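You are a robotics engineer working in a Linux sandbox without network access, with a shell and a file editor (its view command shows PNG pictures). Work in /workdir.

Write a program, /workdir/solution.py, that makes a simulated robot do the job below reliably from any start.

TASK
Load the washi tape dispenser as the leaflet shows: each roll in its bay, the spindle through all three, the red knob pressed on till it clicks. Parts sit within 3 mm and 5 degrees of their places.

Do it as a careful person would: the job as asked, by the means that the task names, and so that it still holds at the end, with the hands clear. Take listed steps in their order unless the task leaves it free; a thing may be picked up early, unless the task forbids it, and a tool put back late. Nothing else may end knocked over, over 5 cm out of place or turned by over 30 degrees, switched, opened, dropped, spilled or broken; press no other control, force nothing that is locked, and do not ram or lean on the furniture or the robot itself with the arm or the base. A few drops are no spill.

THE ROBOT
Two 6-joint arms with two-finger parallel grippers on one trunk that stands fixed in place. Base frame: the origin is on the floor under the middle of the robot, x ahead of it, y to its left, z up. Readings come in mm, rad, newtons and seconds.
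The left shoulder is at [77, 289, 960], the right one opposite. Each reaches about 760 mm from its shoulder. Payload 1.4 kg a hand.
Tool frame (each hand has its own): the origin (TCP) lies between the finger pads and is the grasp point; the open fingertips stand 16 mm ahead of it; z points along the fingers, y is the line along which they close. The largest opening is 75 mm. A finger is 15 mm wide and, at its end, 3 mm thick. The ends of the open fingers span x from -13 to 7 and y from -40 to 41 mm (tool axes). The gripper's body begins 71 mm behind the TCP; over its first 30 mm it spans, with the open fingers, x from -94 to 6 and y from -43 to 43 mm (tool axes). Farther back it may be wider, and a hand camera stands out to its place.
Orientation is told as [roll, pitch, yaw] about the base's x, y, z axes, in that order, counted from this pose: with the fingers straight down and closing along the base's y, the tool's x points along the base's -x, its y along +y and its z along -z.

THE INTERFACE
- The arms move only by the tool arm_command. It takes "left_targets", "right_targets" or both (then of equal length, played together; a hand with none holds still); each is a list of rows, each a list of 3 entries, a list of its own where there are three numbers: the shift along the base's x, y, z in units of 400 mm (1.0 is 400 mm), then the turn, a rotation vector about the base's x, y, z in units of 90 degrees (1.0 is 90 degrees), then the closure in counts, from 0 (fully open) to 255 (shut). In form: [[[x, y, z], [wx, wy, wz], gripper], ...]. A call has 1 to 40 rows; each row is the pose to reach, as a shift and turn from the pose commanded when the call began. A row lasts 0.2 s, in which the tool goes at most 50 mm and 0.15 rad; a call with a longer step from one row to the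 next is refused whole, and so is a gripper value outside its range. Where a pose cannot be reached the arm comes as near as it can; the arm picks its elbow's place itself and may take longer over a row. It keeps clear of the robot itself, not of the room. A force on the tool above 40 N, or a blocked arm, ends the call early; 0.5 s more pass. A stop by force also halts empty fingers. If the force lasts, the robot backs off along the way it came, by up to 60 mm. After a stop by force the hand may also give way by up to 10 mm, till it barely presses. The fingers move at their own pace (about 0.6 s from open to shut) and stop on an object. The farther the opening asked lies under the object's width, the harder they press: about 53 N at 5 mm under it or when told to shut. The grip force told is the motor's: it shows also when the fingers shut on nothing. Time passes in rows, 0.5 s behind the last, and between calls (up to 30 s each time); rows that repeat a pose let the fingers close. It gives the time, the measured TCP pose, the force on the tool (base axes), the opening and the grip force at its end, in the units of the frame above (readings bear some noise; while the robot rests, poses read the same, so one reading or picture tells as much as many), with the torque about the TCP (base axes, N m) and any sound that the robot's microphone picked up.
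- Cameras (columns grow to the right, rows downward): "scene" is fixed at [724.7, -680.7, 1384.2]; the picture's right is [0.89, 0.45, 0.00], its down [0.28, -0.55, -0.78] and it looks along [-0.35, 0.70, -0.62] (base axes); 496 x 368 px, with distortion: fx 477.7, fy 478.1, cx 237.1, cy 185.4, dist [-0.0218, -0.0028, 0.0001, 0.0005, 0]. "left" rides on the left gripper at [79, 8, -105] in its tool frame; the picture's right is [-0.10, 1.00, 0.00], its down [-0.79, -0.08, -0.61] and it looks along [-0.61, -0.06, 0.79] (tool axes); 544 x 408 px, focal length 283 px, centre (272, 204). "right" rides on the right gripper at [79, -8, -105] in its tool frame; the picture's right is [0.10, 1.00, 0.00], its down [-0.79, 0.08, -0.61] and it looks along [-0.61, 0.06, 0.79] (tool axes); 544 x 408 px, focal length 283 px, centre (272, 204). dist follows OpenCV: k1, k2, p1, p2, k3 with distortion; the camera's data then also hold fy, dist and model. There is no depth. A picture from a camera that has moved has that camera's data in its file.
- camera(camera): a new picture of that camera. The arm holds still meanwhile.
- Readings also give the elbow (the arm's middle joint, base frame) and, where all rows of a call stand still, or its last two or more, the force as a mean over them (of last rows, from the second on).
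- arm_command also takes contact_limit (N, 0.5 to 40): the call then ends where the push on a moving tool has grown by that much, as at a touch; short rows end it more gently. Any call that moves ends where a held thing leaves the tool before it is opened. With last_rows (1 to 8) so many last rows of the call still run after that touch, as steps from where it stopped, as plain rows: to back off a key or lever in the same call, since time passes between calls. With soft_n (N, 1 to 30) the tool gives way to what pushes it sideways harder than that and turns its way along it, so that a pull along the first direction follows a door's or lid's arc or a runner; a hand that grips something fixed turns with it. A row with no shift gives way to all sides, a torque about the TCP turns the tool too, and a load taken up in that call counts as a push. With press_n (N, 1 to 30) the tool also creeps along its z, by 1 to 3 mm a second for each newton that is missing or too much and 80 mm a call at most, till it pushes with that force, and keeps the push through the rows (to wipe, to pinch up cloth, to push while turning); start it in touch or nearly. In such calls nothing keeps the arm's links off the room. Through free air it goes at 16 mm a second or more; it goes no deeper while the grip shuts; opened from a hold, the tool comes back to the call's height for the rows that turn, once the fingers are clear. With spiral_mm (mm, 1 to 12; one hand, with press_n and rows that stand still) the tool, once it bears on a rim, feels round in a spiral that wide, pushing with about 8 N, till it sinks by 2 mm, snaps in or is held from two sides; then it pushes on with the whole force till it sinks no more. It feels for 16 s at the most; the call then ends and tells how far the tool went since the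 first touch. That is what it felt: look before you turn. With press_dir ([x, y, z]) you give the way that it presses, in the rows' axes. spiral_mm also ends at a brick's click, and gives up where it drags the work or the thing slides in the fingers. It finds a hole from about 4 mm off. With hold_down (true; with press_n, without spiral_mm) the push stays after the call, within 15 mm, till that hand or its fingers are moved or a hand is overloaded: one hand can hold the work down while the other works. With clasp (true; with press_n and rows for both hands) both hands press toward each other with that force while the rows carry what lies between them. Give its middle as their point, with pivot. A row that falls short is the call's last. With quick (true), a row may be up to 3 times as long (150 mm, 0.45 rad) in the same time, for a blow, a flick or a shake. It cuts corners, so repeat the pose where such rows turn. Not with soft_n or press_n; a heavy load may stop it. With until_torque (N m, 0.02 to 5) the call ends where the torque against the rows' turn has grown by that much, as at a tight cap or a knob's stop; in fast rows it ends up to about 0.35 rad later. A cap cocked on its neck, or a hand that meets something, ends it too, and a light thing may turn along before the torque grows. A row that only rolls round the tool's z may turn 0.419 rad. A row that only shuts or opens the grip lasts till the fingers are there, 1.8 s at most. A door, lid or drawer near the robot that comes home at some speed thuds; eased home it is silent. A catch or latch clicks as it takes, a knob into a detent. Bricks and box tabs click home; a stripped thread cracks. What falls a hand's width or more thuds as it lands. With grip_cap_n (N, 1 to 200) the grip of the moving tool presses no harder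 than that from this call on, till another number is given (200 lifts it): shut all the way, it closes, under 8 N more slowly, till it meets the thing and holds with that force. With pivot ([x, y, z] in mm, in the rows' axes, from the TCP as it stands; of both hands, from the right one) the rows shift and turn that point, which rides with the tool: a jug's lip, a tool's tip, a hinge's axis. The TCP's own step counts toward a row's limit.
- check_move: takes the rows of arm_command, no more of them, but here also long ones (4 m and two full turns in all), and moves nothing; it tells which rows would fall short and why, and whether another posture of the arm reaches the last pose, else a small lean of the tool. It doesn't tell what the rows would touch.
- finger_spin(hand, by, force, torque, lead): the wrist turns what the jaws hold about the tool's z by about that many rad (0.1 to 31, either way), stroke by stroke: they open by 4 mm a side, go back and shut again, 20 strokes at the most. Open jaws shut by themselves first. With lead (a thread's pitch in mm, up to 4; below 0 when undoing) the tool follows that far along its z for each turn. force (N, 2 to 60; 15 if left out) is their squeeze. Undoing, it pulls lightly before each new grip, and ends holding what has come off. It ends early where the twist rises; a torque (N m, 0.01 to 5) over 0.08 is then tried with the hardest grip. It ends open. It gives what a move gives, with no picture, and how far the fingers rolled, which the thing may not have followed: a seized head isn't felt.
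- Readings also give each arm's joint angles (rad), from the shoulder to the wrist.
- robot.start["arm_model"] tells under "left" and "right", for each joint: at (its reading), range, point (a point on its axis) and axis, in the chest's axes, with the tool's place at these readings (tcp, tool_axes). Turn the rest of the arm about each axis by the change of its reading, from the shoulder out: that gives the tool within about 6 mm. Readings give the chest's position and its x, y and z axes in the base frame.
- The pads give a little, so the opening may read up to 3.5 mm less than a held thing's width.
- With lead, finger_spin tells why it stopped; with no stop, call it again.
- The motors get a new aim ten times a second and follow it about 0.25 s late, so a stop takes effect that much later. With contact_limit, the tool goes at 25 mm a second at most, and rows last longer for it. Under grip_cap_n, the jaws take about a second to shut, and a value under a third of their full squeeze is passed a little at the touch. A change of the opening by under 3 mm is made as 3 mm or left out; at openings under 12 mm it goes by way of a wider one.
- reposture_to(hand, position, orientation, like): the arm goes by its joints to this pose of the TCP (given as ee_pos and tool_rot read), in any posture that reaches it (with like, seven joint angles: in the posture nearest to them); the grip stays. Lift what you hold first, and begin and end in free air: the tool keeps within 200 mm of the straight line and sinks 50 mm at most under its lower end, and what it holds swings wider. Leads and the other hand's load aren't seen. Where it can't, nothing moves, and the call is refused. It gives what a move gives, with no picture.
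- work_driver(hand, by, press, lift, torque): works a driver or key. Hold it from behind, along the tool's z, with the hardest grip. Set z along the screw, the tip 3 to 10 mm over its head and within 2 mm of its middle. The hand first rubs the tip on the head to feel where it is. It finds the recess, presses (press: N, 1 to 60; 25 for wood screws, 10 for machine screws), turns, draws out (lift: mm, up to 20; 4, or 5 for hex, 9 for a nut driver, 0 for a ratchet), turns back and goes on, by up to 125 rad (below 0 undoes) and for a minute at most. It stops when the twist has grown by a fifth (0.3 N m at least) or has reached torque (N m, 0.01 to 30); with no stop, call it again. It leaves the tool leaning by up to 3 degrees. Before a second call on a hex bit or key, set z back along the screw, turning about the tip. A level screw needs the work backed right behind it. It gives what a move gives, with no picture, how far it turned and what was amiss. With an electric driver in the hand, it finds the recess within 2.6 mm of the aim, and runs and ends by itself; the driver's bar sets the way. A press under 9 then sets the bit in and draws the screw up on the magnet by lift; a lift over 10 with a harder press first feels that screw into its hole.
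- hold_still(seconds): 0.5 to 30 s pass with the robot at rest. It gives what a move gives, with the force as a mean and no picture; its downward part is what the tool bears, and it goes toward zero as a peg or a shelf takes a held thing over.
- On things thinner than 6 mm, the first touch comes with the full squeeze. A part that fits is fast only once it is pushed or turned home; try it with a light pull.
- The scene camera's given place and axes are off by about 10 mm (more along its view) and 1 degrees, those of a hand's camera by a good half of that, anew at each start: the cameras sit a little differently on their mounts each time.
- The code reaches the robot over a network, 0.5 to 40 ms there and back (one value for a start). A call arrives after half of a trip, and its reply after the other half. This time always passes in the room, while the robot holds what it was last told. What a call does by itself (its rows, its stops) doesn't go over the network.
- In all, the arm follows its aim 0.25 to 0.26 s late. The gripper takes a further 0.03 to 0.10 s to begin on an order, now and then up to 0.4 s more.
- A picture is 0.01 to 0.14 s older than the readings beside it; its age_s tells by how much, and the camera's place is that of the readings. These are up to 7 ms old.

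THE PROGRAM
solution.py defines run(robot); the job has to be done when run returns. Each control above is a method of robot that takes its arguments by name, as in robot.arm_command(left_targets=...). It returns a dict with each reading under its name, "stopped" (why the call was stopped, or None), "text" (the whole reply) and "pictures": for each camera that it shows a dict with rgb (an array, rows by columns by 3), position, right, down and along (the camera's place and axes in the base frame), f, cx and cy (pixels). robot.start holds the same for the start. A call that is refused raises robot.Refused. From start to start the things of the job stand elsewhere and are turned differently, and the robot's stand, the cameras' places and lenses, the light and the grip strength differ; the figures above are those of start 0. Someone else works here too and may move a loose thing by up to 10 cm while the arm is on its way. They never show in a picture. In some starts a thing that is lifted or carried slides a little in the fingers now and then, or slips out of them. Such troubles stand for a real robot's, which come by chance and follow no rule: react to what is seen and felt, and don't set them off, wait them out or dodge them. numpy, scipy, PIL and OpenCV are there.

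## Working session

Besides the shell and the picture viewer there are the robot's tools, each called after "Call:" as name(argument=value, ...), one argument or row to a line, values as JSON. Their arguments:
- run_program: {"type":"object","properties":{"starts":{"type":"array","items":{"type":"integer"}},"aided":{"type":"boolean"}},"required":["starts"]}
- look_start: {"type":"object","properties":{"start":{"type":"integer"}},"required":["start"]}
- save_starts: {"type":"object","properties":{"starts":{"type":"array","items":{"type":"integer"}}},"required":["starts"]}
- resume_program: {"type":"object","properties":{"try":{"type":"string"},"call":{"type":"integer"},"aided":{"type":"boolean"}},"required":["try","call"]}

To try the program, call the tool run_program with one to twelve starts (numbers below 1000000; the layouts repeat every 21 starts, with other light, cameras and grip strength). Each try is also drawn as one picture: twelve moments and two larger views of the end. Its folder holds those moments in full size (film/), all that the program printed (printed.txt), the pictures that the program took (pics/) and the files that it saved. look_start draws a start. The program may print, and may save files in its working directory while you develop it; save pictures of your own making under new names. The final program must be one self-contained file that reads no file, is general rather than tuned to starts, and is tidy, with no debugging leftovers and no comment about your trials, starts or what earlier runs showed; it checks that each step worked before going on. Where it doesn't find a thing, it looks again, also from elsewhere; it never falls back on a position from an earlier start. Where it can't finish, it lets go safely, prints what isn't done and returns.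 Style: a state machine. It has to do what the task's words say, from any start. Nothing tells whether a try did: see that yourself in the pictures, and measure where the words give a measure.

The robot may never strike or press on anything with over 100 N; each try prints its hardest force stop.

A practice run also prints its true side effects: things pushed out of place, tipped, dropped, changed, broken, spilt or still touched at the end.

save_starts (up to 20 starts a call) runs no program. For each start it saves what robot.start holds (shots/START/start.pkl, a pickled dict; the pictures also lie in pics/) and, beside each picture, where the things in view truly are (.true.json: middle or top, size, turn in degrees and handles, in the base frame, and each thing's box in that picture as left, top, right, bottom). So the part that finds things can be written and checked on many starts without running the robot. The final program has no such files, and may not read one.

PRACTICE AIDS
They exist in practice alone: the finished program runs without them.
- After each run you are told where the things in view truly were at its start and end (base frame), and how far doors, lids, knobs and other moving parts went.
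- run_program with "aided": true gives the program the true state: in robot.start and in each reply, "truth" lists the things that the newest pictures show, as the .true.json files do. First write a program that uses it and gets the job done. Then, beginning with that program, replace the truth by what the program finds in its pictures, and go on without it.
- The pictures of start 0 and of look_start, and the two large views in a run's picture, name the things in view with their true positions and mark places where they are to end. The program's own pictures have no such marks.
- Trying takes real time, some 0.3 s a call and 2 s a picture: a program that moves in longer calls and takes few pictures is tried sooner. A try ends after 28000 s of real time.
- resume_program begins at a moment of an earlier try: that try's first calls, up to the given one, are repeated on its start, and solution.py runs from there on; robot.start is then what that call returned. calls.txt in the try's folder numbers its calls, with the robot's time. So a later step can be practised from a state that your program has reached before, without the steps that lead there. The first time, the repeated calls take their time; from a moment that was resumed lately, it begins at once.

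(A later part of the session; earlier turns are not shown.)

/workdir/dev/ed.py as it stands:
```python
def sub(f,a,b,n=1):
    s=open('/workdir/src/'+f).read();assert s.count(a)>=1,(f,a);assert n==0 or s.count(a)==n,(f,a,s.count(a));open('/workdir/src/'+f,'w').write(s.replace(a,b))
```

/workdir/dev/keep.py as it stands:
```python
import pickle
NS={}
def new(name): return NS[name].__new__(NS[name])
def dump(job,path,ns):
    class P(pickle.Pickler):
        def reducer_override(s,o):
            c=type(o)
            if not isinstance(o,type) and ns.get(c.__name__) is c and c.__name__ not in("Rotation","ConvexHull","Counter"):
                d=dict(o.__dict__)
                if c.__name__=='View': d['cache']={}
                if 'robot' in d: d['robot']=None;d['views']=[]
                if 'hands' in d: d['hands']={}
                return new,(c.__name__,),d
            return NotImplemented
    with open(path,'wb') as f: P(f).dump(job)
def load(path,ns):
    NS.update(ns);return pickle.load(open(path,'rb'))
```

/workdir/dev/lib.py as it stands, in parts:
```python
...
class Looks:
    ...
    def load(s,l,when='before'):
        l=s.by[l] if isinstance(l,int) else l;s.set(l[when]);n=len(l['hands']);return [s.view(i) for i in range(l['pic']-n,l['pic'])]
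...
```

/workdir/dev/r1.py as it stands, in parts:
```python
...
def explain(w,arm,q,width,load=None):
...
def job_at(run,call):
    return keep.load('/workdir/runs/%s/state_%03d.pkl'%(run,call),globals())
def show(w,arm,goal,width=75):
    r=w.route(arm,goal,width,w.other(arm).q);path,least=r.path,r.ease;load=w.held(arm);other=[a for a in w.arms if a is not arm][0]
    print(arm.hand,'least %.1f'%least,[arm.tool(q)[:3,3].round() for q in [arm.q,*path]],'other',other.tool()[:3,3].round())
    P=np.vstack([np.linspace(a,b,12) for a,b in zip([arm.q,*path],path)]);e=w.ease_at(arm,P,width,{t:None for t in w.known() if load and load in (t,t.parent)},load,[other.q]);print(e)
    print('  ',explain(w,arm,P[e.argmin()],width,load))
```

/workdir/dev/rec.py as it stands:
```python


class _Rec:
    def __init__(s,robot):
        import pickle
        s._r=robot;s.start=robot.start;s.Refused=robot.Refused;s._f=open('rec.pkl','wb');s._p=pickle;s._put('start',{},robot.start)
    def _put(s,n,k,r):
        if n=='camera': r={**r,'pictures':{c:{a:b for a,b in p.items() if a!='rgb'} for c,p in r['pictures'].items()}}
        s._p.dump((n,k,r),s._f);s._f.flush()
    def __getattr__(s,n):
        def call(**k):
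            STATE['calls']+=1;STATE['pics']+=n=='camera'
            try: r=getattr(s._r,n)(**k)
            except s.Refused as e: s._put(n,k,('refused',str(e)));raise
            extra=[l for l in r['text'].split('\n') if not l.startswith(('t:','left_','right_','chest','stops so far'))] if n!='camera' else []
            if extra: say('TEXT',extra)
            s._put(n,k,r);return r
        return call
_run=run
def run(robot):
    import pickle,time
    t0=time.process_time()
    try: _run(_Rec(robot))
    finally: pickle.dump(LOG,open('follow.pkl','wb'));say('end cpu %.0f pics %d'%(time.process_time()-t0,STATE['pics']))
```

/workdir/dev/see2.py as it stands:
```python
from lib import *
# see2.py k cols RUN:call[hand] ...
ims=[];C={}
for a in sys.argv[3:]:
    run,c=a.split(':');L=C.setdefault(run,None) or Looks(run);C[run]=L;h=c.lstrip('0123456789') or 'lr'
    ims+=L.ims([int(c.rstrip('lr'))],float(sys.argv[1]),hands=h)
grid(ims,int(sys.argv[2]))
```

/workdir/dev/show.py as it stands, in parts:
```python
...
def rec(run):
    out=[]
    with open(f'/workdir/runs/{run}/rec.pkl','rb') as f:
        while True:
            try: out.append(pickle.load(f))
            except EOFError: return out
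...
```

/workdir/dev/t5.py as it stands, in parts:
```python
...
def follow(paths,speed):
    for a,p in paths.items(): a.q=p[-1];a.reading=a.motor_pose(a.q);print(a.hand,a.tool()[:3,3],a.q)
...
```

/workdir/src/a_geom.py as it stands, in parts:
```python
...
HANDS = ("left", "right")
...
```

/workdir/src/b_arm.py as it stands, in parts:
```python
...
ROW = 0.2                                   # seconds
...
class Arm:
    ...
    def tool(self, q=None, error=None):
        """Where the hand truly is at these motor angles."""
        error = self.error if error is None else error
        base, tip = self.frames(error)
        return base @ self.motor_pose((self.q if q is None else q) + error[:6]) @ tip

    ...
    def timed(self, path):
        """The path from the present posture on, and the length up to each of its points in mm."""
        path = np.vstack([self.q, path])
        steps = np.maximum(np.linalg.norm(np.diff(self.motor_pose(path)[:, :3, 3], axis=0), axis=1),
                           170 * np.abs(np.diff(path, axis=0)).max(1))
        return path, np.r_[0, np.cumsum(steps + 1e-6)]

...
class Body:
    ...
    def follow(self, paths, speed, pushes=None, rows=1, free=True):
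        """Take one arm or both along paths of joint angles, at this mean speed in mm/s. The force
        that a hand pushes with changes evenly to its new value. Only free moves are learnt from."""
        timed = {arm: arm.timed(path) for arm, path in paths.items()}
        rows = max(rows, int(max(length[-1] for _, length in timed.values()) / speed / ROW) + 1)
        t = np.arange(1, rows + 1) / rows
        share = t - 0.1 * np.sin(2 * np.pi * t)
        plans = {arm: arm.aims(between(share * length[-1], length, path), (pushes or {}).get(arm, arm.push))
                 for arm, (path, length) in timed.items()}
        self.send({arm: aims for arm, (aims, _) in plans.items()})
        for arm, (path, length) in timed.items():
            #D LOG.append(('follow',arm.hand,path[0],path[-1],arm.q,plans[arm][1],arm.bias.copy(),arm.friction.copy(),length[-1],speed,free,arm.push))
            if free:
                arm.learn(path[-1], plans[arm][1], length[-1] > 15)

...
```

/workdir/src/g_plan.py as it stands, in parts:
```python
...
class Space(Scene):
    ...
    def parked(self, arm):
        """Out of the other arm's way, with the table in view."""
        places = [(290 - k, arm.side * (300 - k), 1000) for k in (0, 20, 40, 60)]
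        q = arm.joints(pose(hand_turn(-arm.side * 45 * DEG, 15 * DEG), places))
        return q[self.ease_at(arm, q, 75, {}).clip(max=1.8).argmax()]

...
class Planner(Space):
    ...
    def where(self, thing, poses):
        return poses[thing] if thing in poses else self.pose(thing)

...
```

```bash
cd /workdir && sed -i "s/'left_','right_','chest'/'left_','right_','left joints','right joints','chest'/" dev/rec.py && sed -i '/joints allow a turn/{/heard/!d}' runs/023_*/log.txt && dev/sum.sh 023 | cut -c1-260 | grep -vE "^[0-9]+ (teal|pink|yellow) (left|right) [0-9.]+ load\.+ rel\[[^]]*\]$" | grep -vE "^[0-9]+ (stand|knob|yellow) [a-z]+ [0-9.]+ \[[^]]*\]$"; awk '$1>=20 && $1<=109' runs/023_start62/log.txt | grep -vE "CHECKPOINT|pic |judge" | cut -c1-170 | head -60
```

```text
--- 023_start42
44 pink left 0.8 load.... rel[0.9 0.2 8.]. rel[0.8 0.2 8.2]
94 yellow left 1.6 load~... rel[-0.3 -0.4 4.]
136 spindle right 1.7 load (140l pin0.34) (140l yel0.29)~.~... i102/0:-0.6 i85/1.0:-6.5 i55/0:-0.1 i20/0:1.8 i0/1.0:1.3
215 knob left 1.8 load~.. eng2.5:-0.5 p20 <248 "left joints allow a turn about the tool's z>
 tea[0. -0. -0.1] 0.4 pin[0.7 0.1 -0.1] 0.4 yel[-0.6 0.1 -0.] 0.1 spi[0.7 -0.2 0.6] 0.2 kno[1.1 -0.2 -0.1] 0.1 | end cpu 66 pics 115
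--- 023_start48
63 teal left 0.7 load~... rel[-0. -0.1 4.2]
104 pink left 0.8 load~.... rel[1.3 -0.2 5.9]
143 yellow left 1.2 load~... rel[-0.2 0.4 4.6]
179 spindle right 1.9 load.. i102/0:-1. i85/1.0:-8. i55/0:1.3 i20/0:0.1 (218l spi0.23) i0/1.0:0.6
223 knob left 1.4 load... eng2.5:0.4 p20 <267 "left joints allow a turn about the tool's z>
 tea[0.8 -0.2 -0.3] 0.6 pin[0.4 0.2 -0.2] 0.5 yel[-0.5 0.3 0.1] 0.1 spi[0.8 -0.2 0.5] 0.4 kno[1.3 -0.1 -0.3] 0.2 | end cpu 76 pics 117
--- 023_start53
9 yellow left 1.7 [380. -40.]~
61 teal left 1.8 load~... rel[-0.9 0.3 2.]
96 pink left 1.4 load~~... (136r pin0.30) rel[0.9 0.4 3.6]
140 yellow left 1.4 [400. -20.]~
170 yellow left 1.4 load (173r tea0.31) (191r pin0.34)~.... rel[-0.2 0.1 1.9]
218 spindle right 1.5 load~... i102/0:1.2 i85/1.0:-5.2 i55/0:0.9 i20/0:1.5 i0/1.0:1.6
269 knob left 1.4 load go269:0.4~~ (287r spi0.30)..... eng2.5:0.7 p20 <323 "left joints allow a turn about the tool's z>
 tea[-0.5 0.1 -0.3] 0.7 pin[0.8 0.3 -0.4] 0.3 yel[-0.8 -0. -0.2] 0.2 spi[0.4 -0.2 0.6] 0.2 kno[1.1 -0.2 0.2] 0.3 | end cpu 91 pics 131
--- 023_start58
66 pink left 1.4 load~~... rel[1. 0.5 4.9]
107 yellow left 1.6 load (111l yel-0.21) (111r yel-0.18) !!111 the yellow isn't where it was expected!!
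118 yellow left 1.5 load~... rel[-0.4 0. 3.]
151 spindle right 1.6 load... i102/0:9.8 i102/1.0:9.6 i102/2.0:9.7~ i85/1.0:2.3 i55/0:0.3 i20/0:0.4 i0/1.0:0.5
230 knob left 2.0 load~~... eng2.5:-0.2 p20 <270 "left joints allow a turn about the tool's z>
 tea[0.8 0.2 -0.4] 0.9 pin[0.9 0.1 -0.] 0.4 yel[-0.6 -0.3 -0.2] 0.2 spi[0.7 -0.1 0.1] 0.7 kno[1.2 0. 0.1] 0.2 | end cpu 78 pics 127
--- 023_start59
39 teal right 0.6 load~... rel[0.2 -1.5 2.3]
75 pink left 1.4 load~.... rel[-0.7 0.2 5.2]
121 yellow right 2.2 load...~ rel[0.4 1.1 0.7]
157 spindle right 2.2 load.. i102/0:-0.7 i85/1.0:-4.4 i55/0:-0.5 i20/0:0.5 i0/1.0:-0.7
198 knob left 2.0 load.... eng2.5:-1.1 p20 <241 "left joints allow a turn about the tool's z>
 tea[0.4 0.4 -0.4] 0.8 pin[-0.6 0. -0.2] 0.1 yel[-0.2 0.1 0.] 0.3 spi[0.5 -0. 0.3] 0.5 kno[0.8 0.3 -0.] 0.1 | end cpu 62 pics 109
--- 023_start60
42 teal left 1.6 load~... rel[-0.3 -0.1 0.9]
109 yellow left 1.4 load (113r pin0.22)... rel[-0.5 -0.2 3.2]
149 spindle right 1.3 load.. i102/0:0.5 i85/1.0:-4.5 i55/0:4.6 i55/1.0:-1. i20/0:2.9~ i20/1.0:-0.2 i0/1.0:-1.
207 knob left 2.3 load go207:0.3.. eng2.5:-1.3 p20 <249 "left joints allow a turn about the tool's z>
 tea[-0.5 0.1 -0.3] 0.2 pin[0.4 0.3 -0.5] 0.6 yel[-0.7 -0.1 -0.3] 0.1 spi[0.6 -0. 0.8] 0.4 kno[0.9 0. 0.] 0.2 | end cpu 61 pics 109
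--- 023_start61
42 teal left 1.1 load (58l spi0.24)... rel[-0.5 0.2 2.2]~
80 pink left 1.1 load~~.... rel[1. 0.4 4.4]
116 yellow left 1.6 load~.... rel[-1. 0.3 2.4]
157 spindle right 1.7 load (161l yel0.27).. i102/0:-0.6 i85/1.0:13. i85/2.0:-14.1 i55/0:0.6 i20/0:1.5 i0/1.0:-1.1
206 knob left 1.8 load go206:-0.3... eng2.5:-0.0 p20 <252 "left joints allow a turn about the tool's z>
 tea[-0.5 0.1 -0.] 0.2 pin[0.9 -0.2 0.3] 0.6 yel[-0.6 -0. 0.2] 0.2 spi[0.4 -0. 0.3] 0.7 kno[1.2 -0. 0.3] 0.2 | end cpu 65 pics 112
--- 023_start62
9 teal left 0.8 load~~~ !!32 something is in the way!!~~~ !!42 something is in the way!! !!52 something is in the way!! !!62 something is in the way!! !!72 something is in the way!! !!82 something is in the way!! !!92 something is in the way!!
133 teal left 1.9 load~... rel[0.9 -0.1 0.8]
174 pink left 1.4 load~... rel[0.9 0.4 4.7]
213 yellow left 1.4 load~~... rel[-0.1 -0.1 1.1]
252 spindle right 1.6 load~~~.. i102/0:-1.1 i85/1.0:-8.1 i55/0:-0.2 i20/0:0.9 (293l spi0.29) i0/1.0:-1.3
321 knob left 1.9 load~ (339r spi0.32)~... eng2.5:0.2 p20 <367 "left joints allow a turn about the tool's z>
 tea[0.4 0. 0.1] 0.2 pin[0.7 -0.1 -0.5] 0.2 yel[-0.9 0.2 0.1] 0.4 spi[0.5 -0.1 0.8] 0.3 kno[0.7 -0.2 -0.1] 0.2 | end cpu 104 pics 160
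 21   glide left 0 miss 4.6 [-2.2  3.1 -2.4]
 22   glide left 1 miss 4.5 [-2.5  2.4 -2.7]
 23   glide left 2 miss 4.3 [-2.   2.4 -2.9]
 24   glide left 3 miss 4.1 [-2.6  1.9 -2.4]
 25 clasp teal 46.4 [-2.3 -2.9  1.5  0.7 -0.4  0.3]
 26   glide left 0 miss 8.9 [ 4.1 -5.2  5.8]
 27     loosen teal left [ 0.1  2.3 -0.1 -0.  -0.6 -0.8]
 27 == STATE seat_roll
 27 go left 2 1.8
 28 go right 1 2.0
 31     loosen stand left [16.1  2.2  6.6  0.2 -0.8 -1. ]
 31     loosen teal left [ 0.7 -1.2 -0.8  0.1  0.1  0.2]
 31 find pink
 32   glide left 0 miss 36.2 [ 14.9 -12.7  30. ]
 32 TROUBLE something is in the way
 32 == STATE recover
 33   glide left 0 miss 12.5 [ 5.2 -3.4 10.8]
 33 == STATE search
 35 go right 1 2.0
 37     loosen stand left [16.2  3.1  0.1 -0.1  0.2 -1.8]
 37     loosen stand right [ 9.3 -0.  -0.1  0.  -0.1 -0.4]
 37 == STATE choose
 37 world sta(576,-22,736|-45) tea(531,25,836|-43) pin(363,158,744|134) yel(404,-17,749|-172) spi(562,-189,760|144) kno(578,-122,745|130) table 736.5
 37 == STATE go_on
 37 == STATE set_down
 37 go right 1 2.0
 38 go left 1 1.7
 41     loosen teal left [-0.8  1.2  0.3 -0.  -1.5 -0.1]
 42   glide left 0 miss 12.9 [ 6.3 -7.7  7.9]
 42 TROUBLE something is in the way
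 42 == STATE recover
 43   glide left 0 miss 8.6 [ 4.5 -5.1  4.8]
 43 == STATE search
 45 go right 1 2.0
 47 == STATE choose
 47 world sta(577,-23,736|-45) tea(408,113,835|145) pin(363,158,744|143) yel(404,-16,749|159) spi(562,-188,760|144) kno(578,-122,745|131) table 736.4
 47 == STATE go_on
 47 == STATE set_down
 47 go right 1 2.0
 48 go left 1 1.6
 52   glide left 0 miss 13.3 [ 6.5 -8.5  7.6]
 52 TROUBLE something is in the way
 52 == STATE recover
 53   glide left 0 miss 7.7 [ 3.5 -4.8  4.6]
 53 == STATE search
 55 go right 1 2.0
 57 == STATE choose
 57 world sta(577,-23,736|-45) tea(409,113,835|141) pin(363,159,744|152) yel(404,-16,749|148) spi(563,-188,760|144) kno(578,-122,745|139) table 736.3
 57 == STATE go_on
 57 == STATE set_down
 57 go right 1 2.0
 58 go left 1 1.6
 62   glide left 0 miss 12.7 [ 5.9 -8.5  7.1]
 62 TROUBLE something is in the way
 62 == STATE recover
 63   glide left 0 miss 7.7 [ 3.9 -4.3  4.7]
 63 == STATE search
 65 go right 1 2.0
 67 == STATE choose
 67 world sta(577,-23,736|-45) tea(409,113,835|142) pin(363,159,744|-152) yel(404,-16,749|144) spi(563,-188,760|144) kno(578,-122,745|150) table 736.1
```

```bash
cd /workdir/dev; export OMP_NUM_THREADS=1 OPENBLAS_NUM_THREADS=1; awk '$1>=9 && $1<=21' ../runs/023_start62/log.txt | grep -vE "CHECKPOINT|pic |judge" | cut -c1-170; awk '$1>=93 && $1<=110' ../runs/023_start62/log.txt | grep -vE "CHECKPOINT|pic |judge" | cut -c1-170; python - <<'E'
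from lib import *
R=rec('023_start62')
for i,(n,k,r) in enumerate(R[:50]):
    if n=='arm_command': print(i,len(k['left_targets']),r['left_ee_pos'],r['left_wrist_force'],r['left_wrist_torque'],r['left_joint angles'])
F=pickle.load(open('/workdir/runs/023_start62/follow.pkl','rb'))
np.set_printoptions(precision=0)
for f in F[:40]:
    if f[1]=='left': print((f[3]-f[4])*1e3,f[5],f[6]*1e3,f[7]*1e3,round(f[8]))
E
python see2.py 1 3 023_start62:13l 023_start62:27l 023_start62:31l 023_start62:31r 023_start62:41l 023_start62:41r
```

```text
  9     loosen stand left [14.8 -2.   4.  -1.  -0.9 -1.2]
  9 find stand 0.66 [561. -30. 740.] [ 0.7 -0.7  0. ]; 0.66 [554.  11. 740.] [ 0.7 -0.7  0. ]; 0.61 [555.   3. 740.] [ 0.7 -0.7  0. ];
  9 find teal 0.67 [435.  78. 748.] [ 0. -0. -1.];
  9 find pink 0.53 [361. 155. 745.] [ 0.  0. -1.];
  9 find yellow 0.60 [404. -20. 749.] [ 0. -0. -1.];
  9     loosen spindle right [-4.5 -4.2  2.   0.  -0.3 -3.1]
  9     loosen spindle right [-4.1  2.9 -0.4 -0.1  0.1  5.2]
  9 find spindle 0.60 [ 572. -202.  750.] [-0.8  0.6 -0.1]; 0.67 [ 557. -190.  760.] [-0.8  0.6  0. ]; 0.59 [ 563. -195.  750.] [-0.8  0.6 -0.1]; 0.48 [ 490. -138.  760.]
  9 find knob 0.73 [ 575. -125.  745.] [ 0. -0. -1.]; 0.56 [ 569. -126.  750.] [ 0.6 -0.8  0. ]; 0.53 [ 570. -128.  750.] [0.4 0.9 0. ]; 0.48 [ 569. -127.  750.] [-0.6  0
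  9 == STATE choose
  9 world sta(550,-2,735|-43) tea(432,76,746|108) pin(361,156,743|133) yel(401,-22,748|151) spi(560,-193,759|143) kno(577,-126,744|173) table 735.9
  9 goal [540.   0.] -50 [] now -1.8 then -1.7
  9 == STATE fetch teal left 0.8 load
  9 go right 1 2.0
 10 go left 1 1.9
 14   glide left 0 miss 0.9 [-0.3  0.3 -0.8]
 16   glide left 0 miss 3.0 [ 1.5 -0.5 -2.6]
 17   glide left 1 miss 5.0 [-2.2  3.4 -2.9]
 18   glide left 2 miss 4.2 [-1.9  2.8 -2.4]
 19   glide left 3 miss 4.4 [-2.2  2.9 -2.4]
 21   glide left 0 miss 4.6 [-2.2  3.1 -2.4]
 93   glide left 0 miss 5.0 [ 2.7 -2.5  3.2]
 93 == STATE search
 95 go right 1 2.0
 97 == STATE choose
 97 world sta(577,-23,736|-45) tea(411,111,836|141) pin(363,159,743|-106) yel(404,-16,748|134) spi(563,-188,759|144) kno(578,-122,744|169) table 735.9
 97 == STATE go_on
 97 == STATE set_down
 97 go right 1 2.0
 98 go left 1 1.6
102   glide left 0 miss 7.5 [ 3.3 -3.4  5.7]
103   glide left 1 miss 4.4 [ 2.3 -2.1  3.1]
104   glide left 2 miss 1.6 [ 0.9 -0.4  1.2]
106   glide left 0 miss 0.9 [-0.3 -0.3 -0.7]
108   glide left 0 miss 1.5 [ 0.5 -1.3 -0.4]
109 == STATE choose
109 world sta(577,-23,736|-45) tea(420,100,747|48) pin(363,159,743|-113) yel(404,-16,748|132) spi(563,-188,759|144) kno(579,-122,744|169) table 735.8
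109 goal [540. -20.] -50 [] now -5.8 then -1.4
109 == STATE fetch stand right 1.7 [540. -20.]
109 go left 1 1.7
110 go right 1 2.0
1 17 [300.3, 130.9, 1009.9] [0.5, 0.6, -0.2] [0.03, 0.03, 0.01] [0.552, 0.246, 0.0, 1.431, 1.468, 1.571, 0.419]
4 7 [349.5, 139.1, 1028.6] [-0.2, 1.2, -0.7] [-0.02, 0.01, -0.02] [0.538, 0.035, 0.0, 1.602, 1.115, 1.726, 0.363]
7 7 [339.8, 150.5, 1051.2] [-0.7, 0.6, 0.6] [0.0, -0.01, 0.0] [0.62, -0.321, 0.0, 1.963, 0.754, 1.909, 0.351]
10 14 [339.7, 150.3, 1050.9] [0.0, 1.1, -0.3] [0.01, -0.02, 0.0] [0.621, -0.321, 0.0, 1.965, 0.754, 1.909, 0.351]
11 30 [422.6, 64.7, 818.8] [1.5, -1.8, -0.4] [0.02, 0.01, 0.03] [0.827, 0.606, 0.0, 1.873, 0.473, 1.998, -1.833]
14 7 [426.1, 60.7, 787.0] [0.8, -2.0, -0.8] [-0.01, -0.01, 0.0] [0.826, 0.698, 0.0, 1.871, 0.38, 1.993, -1.833]
16 6 [425.0, 62.2, 764.5] [-1.5, 1.7, 0.6] [-0.01, -0.02, -0.02] [0.826, 0.754, 0.0, 1.887, 0.309, 1.993, -1.833]
17 5 [428.7, 58.3, 765.1] [1.2, -1.4, 0.7] [-0.01, 0.04, -0.02] [0.824, 0.761, 0.0, 1.873, 0.302, 1.991, -1.84]
18 5 [428.4, 58.9, 764.5] [-1.2, 0.2, 1.8] [-0.13, 0.05, -0.07] [0.826, 0.761, 0.0, 1.874, 0.3, 1.995, -1.834]
19 5 [428.7, 58.8, 764.5] [-0.7, -0.1, 2.8] [-0.21, 0.16, -0.05] [0.824, 0.761, 0.0, 1.876, 0.295, 1.995, -1.833]
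21 5 [428.8, 59.3, 764.1] [-1.5, 0.1, 3.7] [-0.2, 0.13, -0.11] [0.824, 0.761, 0.0, 1.876, 0.295, 1.995, -1.834]
22 5 [429.1, 60.0, 764.4] [-1.3, 0.8, 2.7] [-0.3, 0.08, -0.06] [0.824, 0.761, 0.0, 1.88, 0.29, 1.998, -1.833]
23 5 [428.6, 60.0, 764.5] [0.1, 0.2, 1.7] [-0.14, 0.07, 0.0] [0.824, 0.761, 0.0, 1.88, 0.293, 1.998, -1.833]
24 5 [429.2, 60.5, 764.1] [-1.6, 1.2, 3.0] [-0.27, 0.1, -0.04] [0.822, 0.761, 0.0, 1.88, 0.291, 1.995, -1.836]
25 2 [429.5, 60.5, 764.4] [-0.9, -0.4, 1.9] [0.01, 0.03, -0.03] [0.822, 0.761, 0.0, 1.88, 0.291, 1.997, -1.836]
26 9 [425.6, 66.3, 803.4] [1.0, -0.8, 0.0] [0.01, 0.06, 0.02] [0.819, 0.651, 0.0, 1.864, 0.449, 1.993, -1.841]
28 26 [513.6, 31.1, 837.6] [-1.9, 2.6, -0.5] [0.05, -0.04, -0.04] [0.469, 0.604, 0.0, 2.009, -0.506, 1.326, -0.122]
29 16 [513.6, 31.1, 837.5] [-2.7, 1.7, -0.6] [0.01, 0.02, -0.04] [0.468, 0.604, 0.0, 2.009, -0.506, 1.326, -0.122]
32 8 [528.1, 22.8, 829.7] [-1.5, 0.9, -0.7] [0.05, 0.05, 0.01] [0.452, 0.684, 0.0, 1.967, -0.597, 1.258, -0.141]
33 8 [523.2, 26.5, 862.5] [0.4, 0.4, -0.2] [0.01, 0.04, -0.03] [0.447, 0.576, 0.0, 1.955, -0.447, 1.246, -0.145]
36 19 [523.1, 26.5, 862.4] [-0.2, -0.5, 0.3] [0.0, 0.03, -0.01] [0.447, 0.576, 0.0, 1.955, -0.447, 1.246, -0.145]
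38 11 [523.0, 26.6, 862.3] [1.0, -0.7, -0.4] [0.06, 0.07, 0.0] [0.447, 0.576, 0.0, 1.955, -0.447, 1.246, -0.145]
39 26 [404.7, 92.1, 792.6] [0.5, 0.5, 0.1] [0.01, 0.0, -0.03] [0.799, 0.604, 0.0, 1.979, 0.435, 1.962, -1.862]
42 6 [406.5, 91.4, 766.2] [0.6, 0.4, -0.6] [-0.04, 0.0, -0.02] [0.805, 0.677, 0.0, 2.012, 0.3, 1.981, -1.859]
43 14 [402.1, 98.1, 852.7] [0.2, -0.5, 0.4] [0.0, 0.04, -0.01] [0.798, 0.447, 0.0, 1.946, 0.628, 1.974, -1.873]
46 11 [402.0, 98.1, 852.7] [0.6, -0.1, -1.3] [0.07, -0.02, 0.0] [0.798, 0.445, 0.0, 1.946, 0.628, 1.974, -1.873]
48 11 [402.0, 98.1, 852.6] [0.9, 0.0, 0.7] [0.02, 0.02, -0.04] [0.798, 0.447, 0.0, 1.946, 0.628, 1.974, -1.873]
49 5 [406.1, 92.2, 794.9] [-1.5, 0.4, 0.0] [0.01, 0.0, 0.01] [0.805, 0.597, 0.0, 1.998, 0.401, 1.984, -1.855]
[ 3. -1.  1. -2. -1. -4.] [ 1.  1. -1.  1.  1. -1.] [0. 0. 0. 0. 0. 0.] [ 4. 12. 10. 10.  6.  5.] 45
[-2.  0. -5.  5.  3.  1.] [-1. -1.  1. -1.  1. -1.] [ 1. -0.  0. -1. -0. -1.] [ 4. 12. 10. 10.  6.  5.] 60
[ 2.  3.  1. -2.  0. -3.] [ 1. -1.  1. -1.  1. -1.] [ 0. -0. -1.  1.  1. -1.] [ 4. 12. 10.  9.  6.  5.] 62
[ 0.  0. -3.  9. -1.  4.] [ 1.  1. -1. -1.  1. -1.] [ 1.  1. -1.  0.  1. -2.] [ 4. 12. 10. 10.  6.  6.] 371
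[-1.  0.  3. -4. -3.  0.] [-1.  1. -1. -1. -1.  0.] [ 1.  1. -2.  3.  1. -1.] [ 4. 12. 10.  9.  6.  5.] 33
[-2. 10. -6. -5. -1. -3.] [-1.  1.  1. -1. -1. -1.] [ 1.  1. -1.  2. -0. -1.] [ 4. 12. 10.  9.  6.  5.] 25
[-1.  5.  5.  4.  0.  6.] [-1.  1. -1. -1. -1. -1.] [ 0.  4. -3. -0. -0. -1.] [ 4. 13.  9. 10.  7.  5.] 3
[-2.  2.  6.  2. -2. -2.] [-1.  1.  1.  1.  0.  1.] [-0.  5. -2.  1. -0.  0.] [ 5. 14.  9.  9.  7.  4.] 5
[-2.  2.  5.  6. -4. -3.] [-1.  1.  1.  1. -1. -1.] [-1.  6.  0.  2. -0. -0.] [ 5. 14. 10.  9.  7.  4.] 4
[-2.  2.  5.  6. -4. -3.] [-1.  1.  1.  1. -1. -1.] [-2.  6.  2.  4. -2. -1.] [ 6. 15. 11. 11.  7.  4.] 5
[-2.  3.  2. 10. -7. -4.] [-1.  1.  1.  1. -1. -1.] [-2.  7.  3.  5. -3. -2.] [ 6. 15. 12. 12.  8.  5.] 5
[-2.  4.  3.  6. -6. -4.] [-1.  1.  1.  1. -1. -1.] [-3.  8.  4.  9. -5. -3.] [ 6. 16. 12. 14. 10.  6.] 4
[ 1.  5. -0. 12. -2.  2.] [-1.  1.  1.  1. -1. -1.] [-3.  9.  5. 10. -7. -4.] [ 6. 16. 13. 15. 10.  7.] 4
[  2. -13.   1. -24.   2.   1.] [-1. -1. -1.  1.  0. -1.] [-3. 10.  5. 14. -7. -4.] [ 5. 17. 13. 16. 10.  6.] 45
[  7. -15. -23. -71.  -3.   9.] [-1.  1.  1. -1. -1.  1.] [-3. 10.  5. 14. -7. -4.] [ 5. 17. 13. 16. 10.  6.] 293
[  8. -22. -20. -62.   1.   4.] [-1.  1. -1. -1. -1. -1.] [-3. 10.  5. 14. -7. -4.] [ 5. 17. 13. 16. 10.  6.] 42
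[  4. -12.  -9. -10.  11.   4.] [-1. -1. -1.  1. -1. -1.] [-3. 10.  5. 14. -7. -4.] [ 5. 17. 13. 16. 10.  6.] 44
[  5. -17. -17. -18.  10.   1.] [ 1.  1.  1.  1.  1. -1.] [-3. 10.  5. 14. -7. -4.] [ 5. 17. 13. 16. 10.  6.] 292
[  6. -12. -11. -14.  11.   3.] [ 1.  1.  1. -1.  1.  1.] [-3. 10.  5. 14. -7. -4.] [ 5. 17. 13. 16. 10.  6.] 25
[  3.  -7.  -6. -20.   5.   8.] [-1. -1. -1.  1.  0. -1.] [-3. 10.  5. 14. -7. -4.] [ 5. 17. 13. 16. 10.  6.] 92
[  4. -16.  -9. -19.   7.  -1.] [ 1.  1.  1. -1.  1.  1.] [-3. 10.  5. 14. -7. -4.] [ 5. 17. 13. 16. 10.  6.] 51
[  5. -11. -13. -14.   7.   4.] [ 1.  1.  1. -1.  1.  0.] [-3. 10.  5. 14. -7. -4.] [ 5. 17. 13. 16. 10.  6.] 23
[  4. -11.   1. -24.   4.   3.] [-1. -1. -1.  1.  0. -1.] [-3. 10.  5. 14. -7. -4.] [ 5. 17. 13. 16. 10.  6.] 91
[  5. -14.  -9. -22.   6.   3.] [ 1.  1.  1. -1.  1.  1.] [-3. 10.  5. 14. -7. -4.] [ 5. 17. 13. 16. 10.  6.] 51
[  5. -10. -15.  -9.   4.   1.] [ 1.  1.  1. -1.  1.  1.] [-3. 10.  5. 14. -7. -4.] [ 5. 17. 13. 16. 10.  6.] 24
[  3.  -9.  -1. -22.   7.   7.] [-1. -1. -1.  1.  0. -1.] [-3. 10.  5. 14. -7. -4.] [ 5. 17. 13. 16. 10.  6.] 91
[  5. -14. -12. -15.   7.   7.] [ 1.  1.  1. -1.  1.  1.] [-3. 10.  5. 14. -7. -4.] [ 5. 17. 13. 16. 10.  6.] 51
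```

View /workdir/v/a.png

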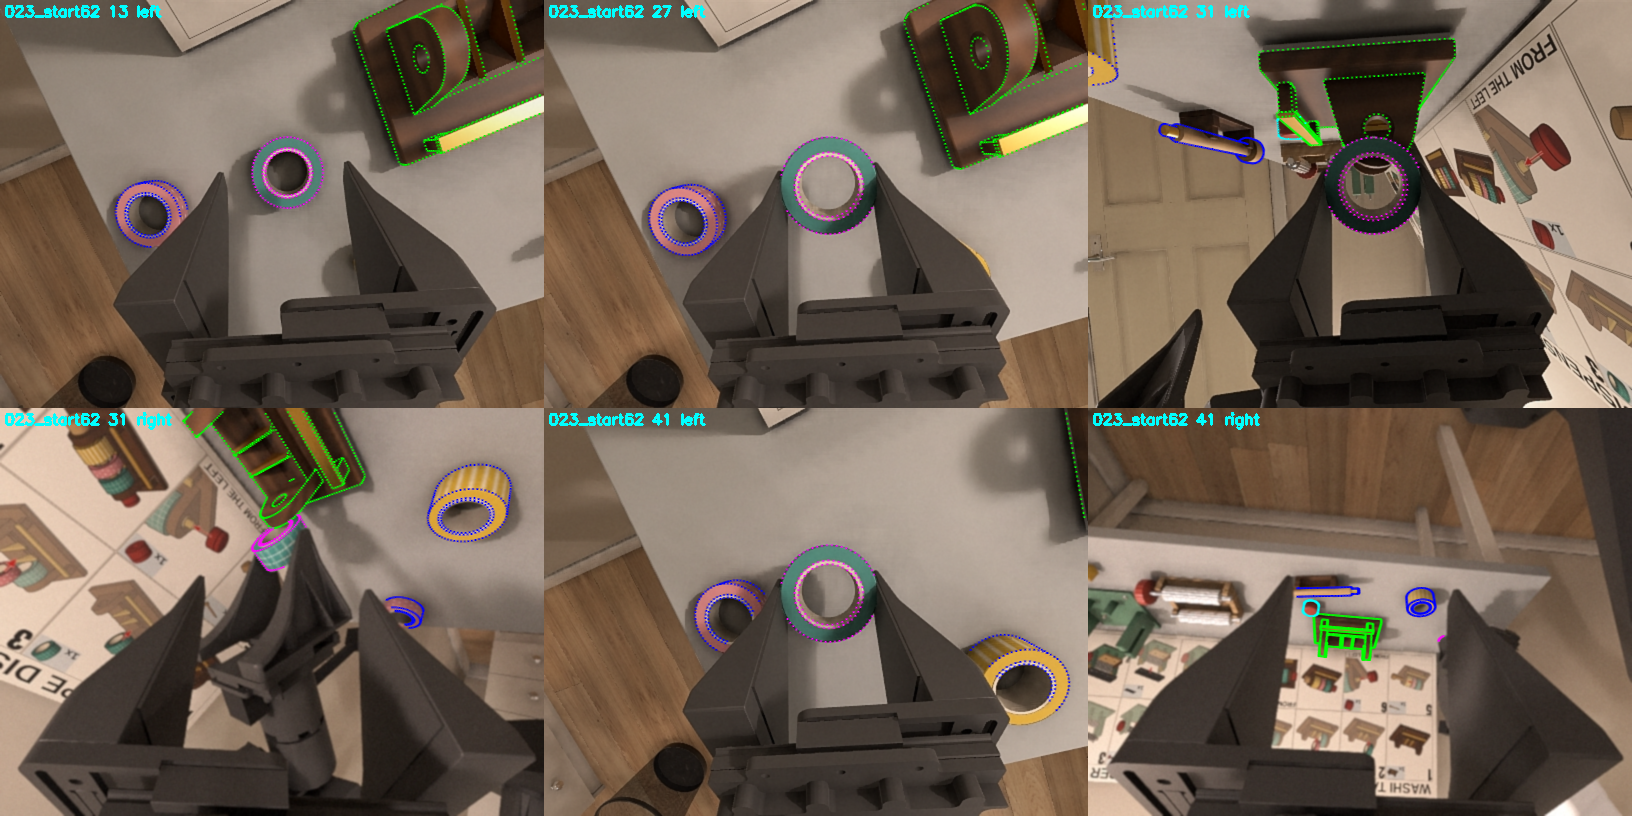

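```bash
cd /workdir/dev; export OMP_NUM_THREADS=1 OPENBLAS_NUM_THREADS=1; python - <<'E'
from lib import *
np.set_printoptions(precision=1)
B=[];M=[];Ms=[]
for d in sorted(glob.glob('/workdir/runs/02[0-3]_start*')):
    F=pickle.load(open(d+'/follow.pkl','rb'));F=[f for f in F if f[0]=='follow']
    b=np.array([f[6] for f in F])*1e3;fr=np.array([f[7] for f in F])*1e3
    far=np.array([(f[3]-f[4])*1e3 for f in F if f[10] and f[8]>15]);near=np.array([(f[3]-f[4])*1e3 for f in F if f[10] and f[8]<=15])
    print(os.path.basename(d),'bias',np.abs(b).max(0),'fr',fr.max(0),'far rms',np.sqrt((far**2).mean(0)),'max',np.abs(far).max(0).round())
E
cd ..; grep -h "glide" runs/02[1-3]*/log.txt | awk '{n[$4]++; s[$4]+=$6; if($6>3) b[$4]++} END{for(k in n) print k,n[k],s[k]/n[k],b[k]}'; grep -c "glide [a-z]* 3" runs/02[1-3]*/log.txt | grep -v ":0"
```

```text
020_start22 bias [ 2.4  8.1 13.4  9.2  6.1  4. ] fr [ 5.6 18.2 12.8 13.7  9.6  8. ] far rms [1.8 4.7 4.1 5.4 3.  2.6] max [ 6. 15. 14. 22.  9.  7.]
020_start23 bias [2.5 7.7 7.3 7.6 3.1 2.9] fr [ 5.6 18.9 12.2 12.5  8.6  7.6] far rms [2.3 4.3 5.5 5.  3.1 2.5] max [ 7. 12. 17. 14.  8.  5.]
020_start24 bias [2.9 8.1 6.6 9.7 4.2 4.1] fr [ 5.6 20.  16.8 12.6  8.6  7.8] far rms [2.4 5.1 5.3 6.6 3.3 3.2] max [ 6. 17. 13. 19.  8.  9.]
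020_start30 bias [ 3.   6.2 15.5  9.2  5.8  5. ] fr [ 5.6 18.6 11.7 11.9  9.6  7. ] far rms [2.1 5.5 7.2 6.7 3.2 3.4] max [ 4. 15. 22. 21. 11. 11.]
021_start25 bias [2.4 5.6 6.2 6.6 3.1 2.8] fr [ 5.6 19.6 12.5 12.7  9.4  6.8] far rms [2.2 5.5 4.5 4.9 2.9 2.3] max [ 6. 13. 12. 14.  7.  6.]
021_start26 bias [ 3.3 13.3  5.9 27.3  9.2 14.8] fr [ 5.6 20.  11.9 16.   9.6  8. ] far rms [2.3 5.5 5.5 7.9 3.4 3.6] max [ 7. 17. 24. 37. 10. 14.]
021_start27 bias [ 3.6  7.5 12.4 12.1  5.8  5.1] fr [ 5.6 20.  14.3 12.2  8.6  7.2] far rms [23.7 37.7 45.9 36.2 35.7 26.9] max [70. 83. 98. 84. 95. 57.]
021_start28 bias [ 2.3 13.5  8.4  9.   5.1  3.6] fr [ 5.6 19.4 12.9 14.5  9.6  6.6] far rms [1.8 5.6 5.1 5.9 3.5 2.4] max [ 4. 19. 20. 21. 18.  9.]
021_start29 bias [ 3.7  7.6 10.1  9.5  6.1  4.4] fr [ 5.6 18.3 12.6 14.4  9.6  7.1] far rms [1.9 5.7 6.5 6.1 3.1 2.5] max [ 6. 27. 20. 30. 10.  7.]
021_start31 bias [2.9 6.6 6.6 8.7 4.  3.6] fr [ 5.6 20.  10.7 11.3  9.6  7.8] far rms [2.1 4.9 4.9 5.8 2.8 2.8] max [ 5. 14. 14. 17. 10.  8.]
022_start27 bias [ 3.2  8.2 12.7 12.3  7.   3.3] fr [ 5.6 19.8 11.7 10.4  9.6  7. ] far rms [140.9 205.5 192.7 205.7 214.1 313.4] max [ 827.  866.  867. 1229. 1204. 1749.]
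022_start29 bias [2.8 6.3 6.6 7.6 3.7 3.2] fr [ 5.6 18.2 13.  12.2  9.6  7.8] far rms [2.1 4.8 5.6 5.3 3.1 2.9] max [ 6. 15. 17. 14.  8.  7.]
022_start32 bias [ 3.3  8.5 11.   9.9  2.8  5.2] fr [ 5.6 17.4 13.  13.8  9.6  7.8] far rms [2.3 4.9 5.7 5.6 3.2 2.9] max [ 6. 12. 21. 19.  9.  9.]
022_start54 bias [ 1.8  5.9 10.3  8.9  5.4  3. ] fr [ 5.6 19.6 11.9 13.   9.6  8. ] far rms [1.5 5.2 5.1 6.  3.1 2.8] max [ 5. 14. 13. 19.  8.  8.]
022_start55 bias [ 7.9  7.1 19.3 11.3  6.8 12.9] fr [ 5.6 18.  14.1 16.   9.6  7.2] far rms [2.8 6.  9.1 7.9 3.7 3.7] max [ 9. 24. 48. 24. 16. 11.]
022_start56 bias [ 2.7  7.7 12.9  9.2  4.   3.7] fr [ 5.6 19.  16.8 12.9  8.8  7.7] far rms [2.1 5.2 6.7 6.  2.7 3.1] max [ 8. 16. 24. 15. 10.  9.]
022_start57 bias [ 3.3  8.3  7.1 16.8  3.7  4.9] fr [ 5.6 18.9 12.6 16.   9.6  8. ] far rms [2.2 4.8 5.3 6.  2.9 2.9] max [ 7. 15. 19. 16.  7.  8.]
022_start58 bias [ 3.7  6.7  6.9 12.1  5.   3.4] fr [ 5.6 17.1 15.  16.   9.6  7.5] far rms [2.  5.9 6.6 5.7 3.1 3.3] max [ 5. 22. 17. 15.  7.  9.]
023_start42 bias [2.7 5.8 5.9 6.3 4.1 3.5] fr [ 5.6 18.6 10.8 12.5  8.8  6.7] far rms [2.1 4.5 5.6 5.  3.  2.9] max [ 7. 15. 16. 11.  8. 10.]
023_start48 bias [2.5 7.2 9.5 5.9 4.9 3.2] fr [ 5.6 20.  13.2 13.5  8.5  7.3] far rms [2.2 5.5 6.3 6.1 3.3 3.2] max [ 8. 16. 21. 19. 12.  8.]
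023_start53 bias [4.1 9.9 7.4 7.9 4.1 3.6] fr [ 5.6 20.  15.  11.8  9.6  7.7] far rms [2.7 6.1 6.1 6.2 3.  3.5] max [ 9. 18. 16. 17.  8. 11.]
023_start58 bias [ 2.9  8.   8.1 11.6  4.4  4.1] fr [ 5.6 18.7 13.7 16.   9.6  8. ] far rms [1.9 5.6 6.8 6.  3.2 2.8] max [ 6. 17. 19. 16.  7.  8.]
023_start59 bias [1.7 4.2 9.4 7.  4.7 3.7] fr [ 5.6 19.2 12.  11.5  9.6  8. ] far rms [1.9 5.5 5.7 5.7 3.4 2.8] max [ 6. 14. 16. 26. 13.  7.]
023_start60 bias [ 2.6 10.8 14.7 13.5  3.3  4.6] fr [ 5.6 18.8 12.9 12.4  8.6  8. ] far rms [2.1 5.4 6.3 5.5 3.  2.8] max [ 6. 15. 19. 17.  9. 10.]
023_start61 bias [ 2.4  6.6 11.  10.4  3.4  3.3] fr [ 5.6 19.  13.2 13.3  8.9  6.5] far rms [1.9 5.8 6.3 6.7 2.9 3.1] max [ 6. 17. 21. 19.  7.  7.]
023_start62 bias [ 3.4 10.2  8.2 13.9  7.4  4.5] fr [ 5.6 20.  14.9 16.   9.6  7.5] far rms [ 2.5  7.1  6.8 11.8  4.1  3.1] max [ 8. 22. 23. 71. 11.  9.]
0 1208 2.88063 329
1 433 2.06305 83
2 273 1.88205 39
3 180 1.69556 21
runs/021_start25/log.txt:5
runs/021_start26/log.txt:12
runs/021_start27/log.txt:12
runs/021_start28/log.txt:6
runs/021_start29/log.txt:14
runs/021_start31/log.txt:7
runs/022_start27/log.txt:2
runs/022_start29/log.txt:8
runs/022_start32/log.txt:4
runs/022_start54/log.txt:8
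runs/022_start55/log.txt:12
runs/022_start56/log.txt:5
runs/022_start57/log.txt:9
runs/022_start58/log.txt:7
runs/023_start42/log.txt:8
runs/023_start48/log.txt:7
runs/023_start53/log.txt:13
runs/023_start58/log.txt:6
runs/023_start59/log.txt:6
runs/023_start60/log.txt:11
runs/023_start61/log.txt:7
runs/023_start62/log.txt:11
```

```bash
cd /workdir/dev; export OMP_NUM_THREADS=1 OPENBLAS_NUM_THREADS=1; python - <<'E'
from lib import *
np.set_printoptions(precision=2)
S=[]
for d in sorted(glob.glob('/workdir/runs/02[0-3]_start*')):
    if d[-2:] in('27','62','55'): continue
    F=pickle.load(open(d+'/follow.pkl','rb'))
    for h in HANDS: S.append([f for f in F if f[0]=='follow' and f[1]==h and f[10]])
def test(g,keep,gn,clip=12,lo=15,hi=1e9,lo2=15):
    E=[]
    for s in S:
        b=np.zeros(6);t=np.zeros(6)
        for f in s:
            need=((f[3]-f[4])+f[6])*1e3;w=np.abs(f[5])
            if f[8]>15: t=t*keep**(f[8]/25)
            m=(need-b-t)
            if lo<f[8]<hi: E.append(np.where(w>0,m,np.nan))
            m=m.clip(-clip,clip)*w
            if f[8]>15: b=b+g*m;t=t+(gn-g)*m
            else: t=t+gn*m
    return np.sqrt(np.nanmean(np.array(E)**2,0))
for lo,hi in((15,60),(60,1e9),(0,15)):
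  print(lo,hi)
  for g,keep,gn in[(0,0,0),(.1,0,.1),(.1,0,.3),(.1,.5,.3),(.1,.8,.3),(.05,.8,.3),(.05,.8,.4),(.3,1,.3),(.2,0,.3)]: print(g,keep,gn,test(g,keep,gn,lo=lo,hi=hi))
E
```

```text
15 60
0 0 0 [1.72 4.65 5.9  5.9  2.79 2.57]
0.1 0 0.1 [1.73 4.5  5.61 5.8  2.67 2.52]
0.1 0 0.3 [1.73 4.5  5.61 5.8  2.67 2.52]
0.1 0.5 0.3 [1.68 4.48 5.56 5.75 2.6  2.48]
0.1 0.8 0.3 [1.67 4.56 5.56 5.83 2.58 2.47]
0.05 0.8 0.3 [1.65 4.54 5.55 5.8  2.58 2.46]
0.05 0.8 0.4 [1.66 4.59 5.6  5.85 2.58 2.47]
0.3 1 0.3 [1.74 4.75 5.71 6.12 2.67 2.55]
0.2 0 0.3 [1.76 4.55 5.68 5.9  2.66 2.56]
60 1000000000.0
0 0 0 [2.33 5.34 5.7  5.34 3.41 3.27]
0.1 0 0.1 [2.33 5.45 5.46 5.32 3.44 3.23]
0.1 0 0.3 [2.33 5.45 5.46 5.32 3.44 3.23]
0.1 0.5 0.3 [2.33 5.42 5.46 5.31 3.43 3.23]
0.1 0.8 0.3 [2.34 5.39 5.46 5.3  3.43 3.23]
0.05 0.8 0.3 [2.32 5.33 5.47 5.25 3.39 3.21]
0.05 0.8 0.4 [2.33 5.32 5.48 5.25 3.39 3.21]
0.3 1 0.3 [2.5  5.83 5.75 5.76 3.7  3.44]
0.2 0 0.3 [2.39 5.57 5.54 5.44 3.54 3.3 ]
0 15
0 0 0 [1.69 4.89 5.68 6.33 3.02 2.7 ]
0.1 0 0.1 [1.59 4.07 5.02 5.53 2.79 2.47]
0.1 0 0.3 [1.4  3.39 5.03 5.24 2.64 2.39]
0.1 0.5 0.3 [1.39 3.39 4.99 5.2  2.62 2.37]
0.1 0.8 0.3 [1.38 3.41 4.98 5.18 2.62 2.36]
0.05 0.8 0.3 [1.37 3.4  4.98 5.18 2.61 2.36]
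0.05 0.8 0.4 [1.35 3.26 5.1  5.23 2.63 2.41]
0.3 1 0.3 [1.43 3.45 5.02 5.27 2.66 2.44]
0.2 0 0.3 [1.42 3.38 5.04 5.23 2.66 2.4 ]
```

```bash
cd /workdir/dev; export OMP_NUM_THREADS=1 OPENBLAS_NUM_THREADS=1; python - <<'E'
from ed import sub
sub('b_arm.py','''        rows = max(rows, int(max(length[-1] for _, length in timed.values()) / speed / ROW) + 1)
''','''        for arm, (_, length) in timed.items():
            arm.bias = arm.bias * np.exp(-free * length[-1] / 50)       # it holds only near where it was learnt
        rows = max(rows, int(max(length[-1] for _, length in timed.values()) / speed / ROW) + 1)
''')
E
cat > t6.py <<'E'
from r1 import *
for run,c in [('023_start61',206),('023_start60',207),('023_start53',269)]:
    j=job_at(run,c);w=j.world
    for a in w.arms: print(run,a.hand,a.tool()[:3,3],explain(w,a,a.q,a.width))
    show(w,j.right,w.parked(j.right))
E
python t6.py; grep -E "^ *20[6-9] (go|==)" ../runs/023_start61/log.txt
```

```text
023_start61 left [409.3 -44.8 895.5] room 2.5 | f1-trunk 5.7 at [ 230.   53. 1111.]| arms hand[  7. -38.  16.]-hand[  55.    0. -120.] -0.3
023_start61 right [556.8 -44.1 820.9] room 5.8 | hand[ -44.    0. -120.]-stand 7.0 at [ 515. -138.  899.]| arms end-hand[  1. -49. -67.] 3.2
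right least -0.3 [array([557., -44., 821.]), array([617., -44., 856.]), array([ 459., -186., 1041.]), array([ 290., -300., 1000.])] other [409. -45. 895.]
[-0.3 -0.1  0.   0.   0.1  0.2  0.4  0.6  0.9  1.2  1.5  1.8  1.8  1.4  1.4  1.8  1.9  1.9  2.   2.   2.   2.   2.   2.   2.   2.   2.   2.   2.   2.   2.   2.   2.   2.   2.   2. ]
   room 5.8 | hand[  7. -40.  16.]-stand 4.3 at [543. -49. 780.]| arms end-hand[  1. -66. -67.] 3.2
023_start60 left [439.8 -28.5 911.4] room 3.8 | f1-trunk 7.8 at [ 261.   93. 1127.]| arms hand[ -6. -37.  15.]-hand[  55.    0. -120.] 0.2
023_start60 right [584.5 -59.5 829.2] room 7.1 | hand[ -8. -29. -86.]-stand 7.3 at [ 517. -101.  875.]| arms end-hand[  1. -49. -67.] 2.9
right least 0.3 [array([585., -60., 829.]), array([643., -72., 864.]), array([ 458., -201., 1055.]), array([ 290., -300., 1000.])] other [440. -29. 911.]
[0.3 0.3 0.3 0.5 0.7 0.8 0.9 1.  1.2 1.4 1.6 1.8 1.8 0.9 0.9 1.3 1.4 1.5 2.  2.  2.  2.  2.  2.  2.  2.  2.  2.  2.  2.  2.  2.  2.  2.  2.  2. ]
   room 7.1 | hand[ -8. -29. -86.]-stand 7.3 at [ 517. -101.  875.]| arms end-hand[  1. -66. -67.] 2.9
023_start53 left [394.6 -77.4 899.4] room 2.0 | f1-trunk 6.0 at [ 222.   26. 1114.]| arms hand[ -6. -37.  15.]-hand[  55.    0. -120.] 0.4
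023_start53 right [554.2 -75.8 825.5] room 7.6 | hand[-44. -29. -86.]-stand 7.4 at [ 522. -157.  876.]| arms end-hand[  1. -49. -67.] 3.2
right least 0.4 [array([554., -76., 826.]), array([614., -75., 861.]), array([ 444., -203., 1051.]), array([ 290., -300., 1000.])] other [395. -77. 899.]
[0.4 0.7 0.8 1.  1.1 1.4 1.6 1.9 2.  2.  2.  2.  2.  2.  2.  2.  2.  2.  2.  2.  2.  2.  2.  2.  2.  2.  2.  2.  2.  2.  2.  2.  2.  2.  2.  2. ]
   room 7.6 | hand[  7. -40.  16.]-stand 7.2 at [539. -88. 786.]| arms end-hand[  1. -66. -67.] 3.2
206 == STATE choose
206 == STATE fetch knob left 1.8 load
206 go left 2 -0.3 makes way -0.3
207 go right 1 2.0
208 go left 1 2.0
```

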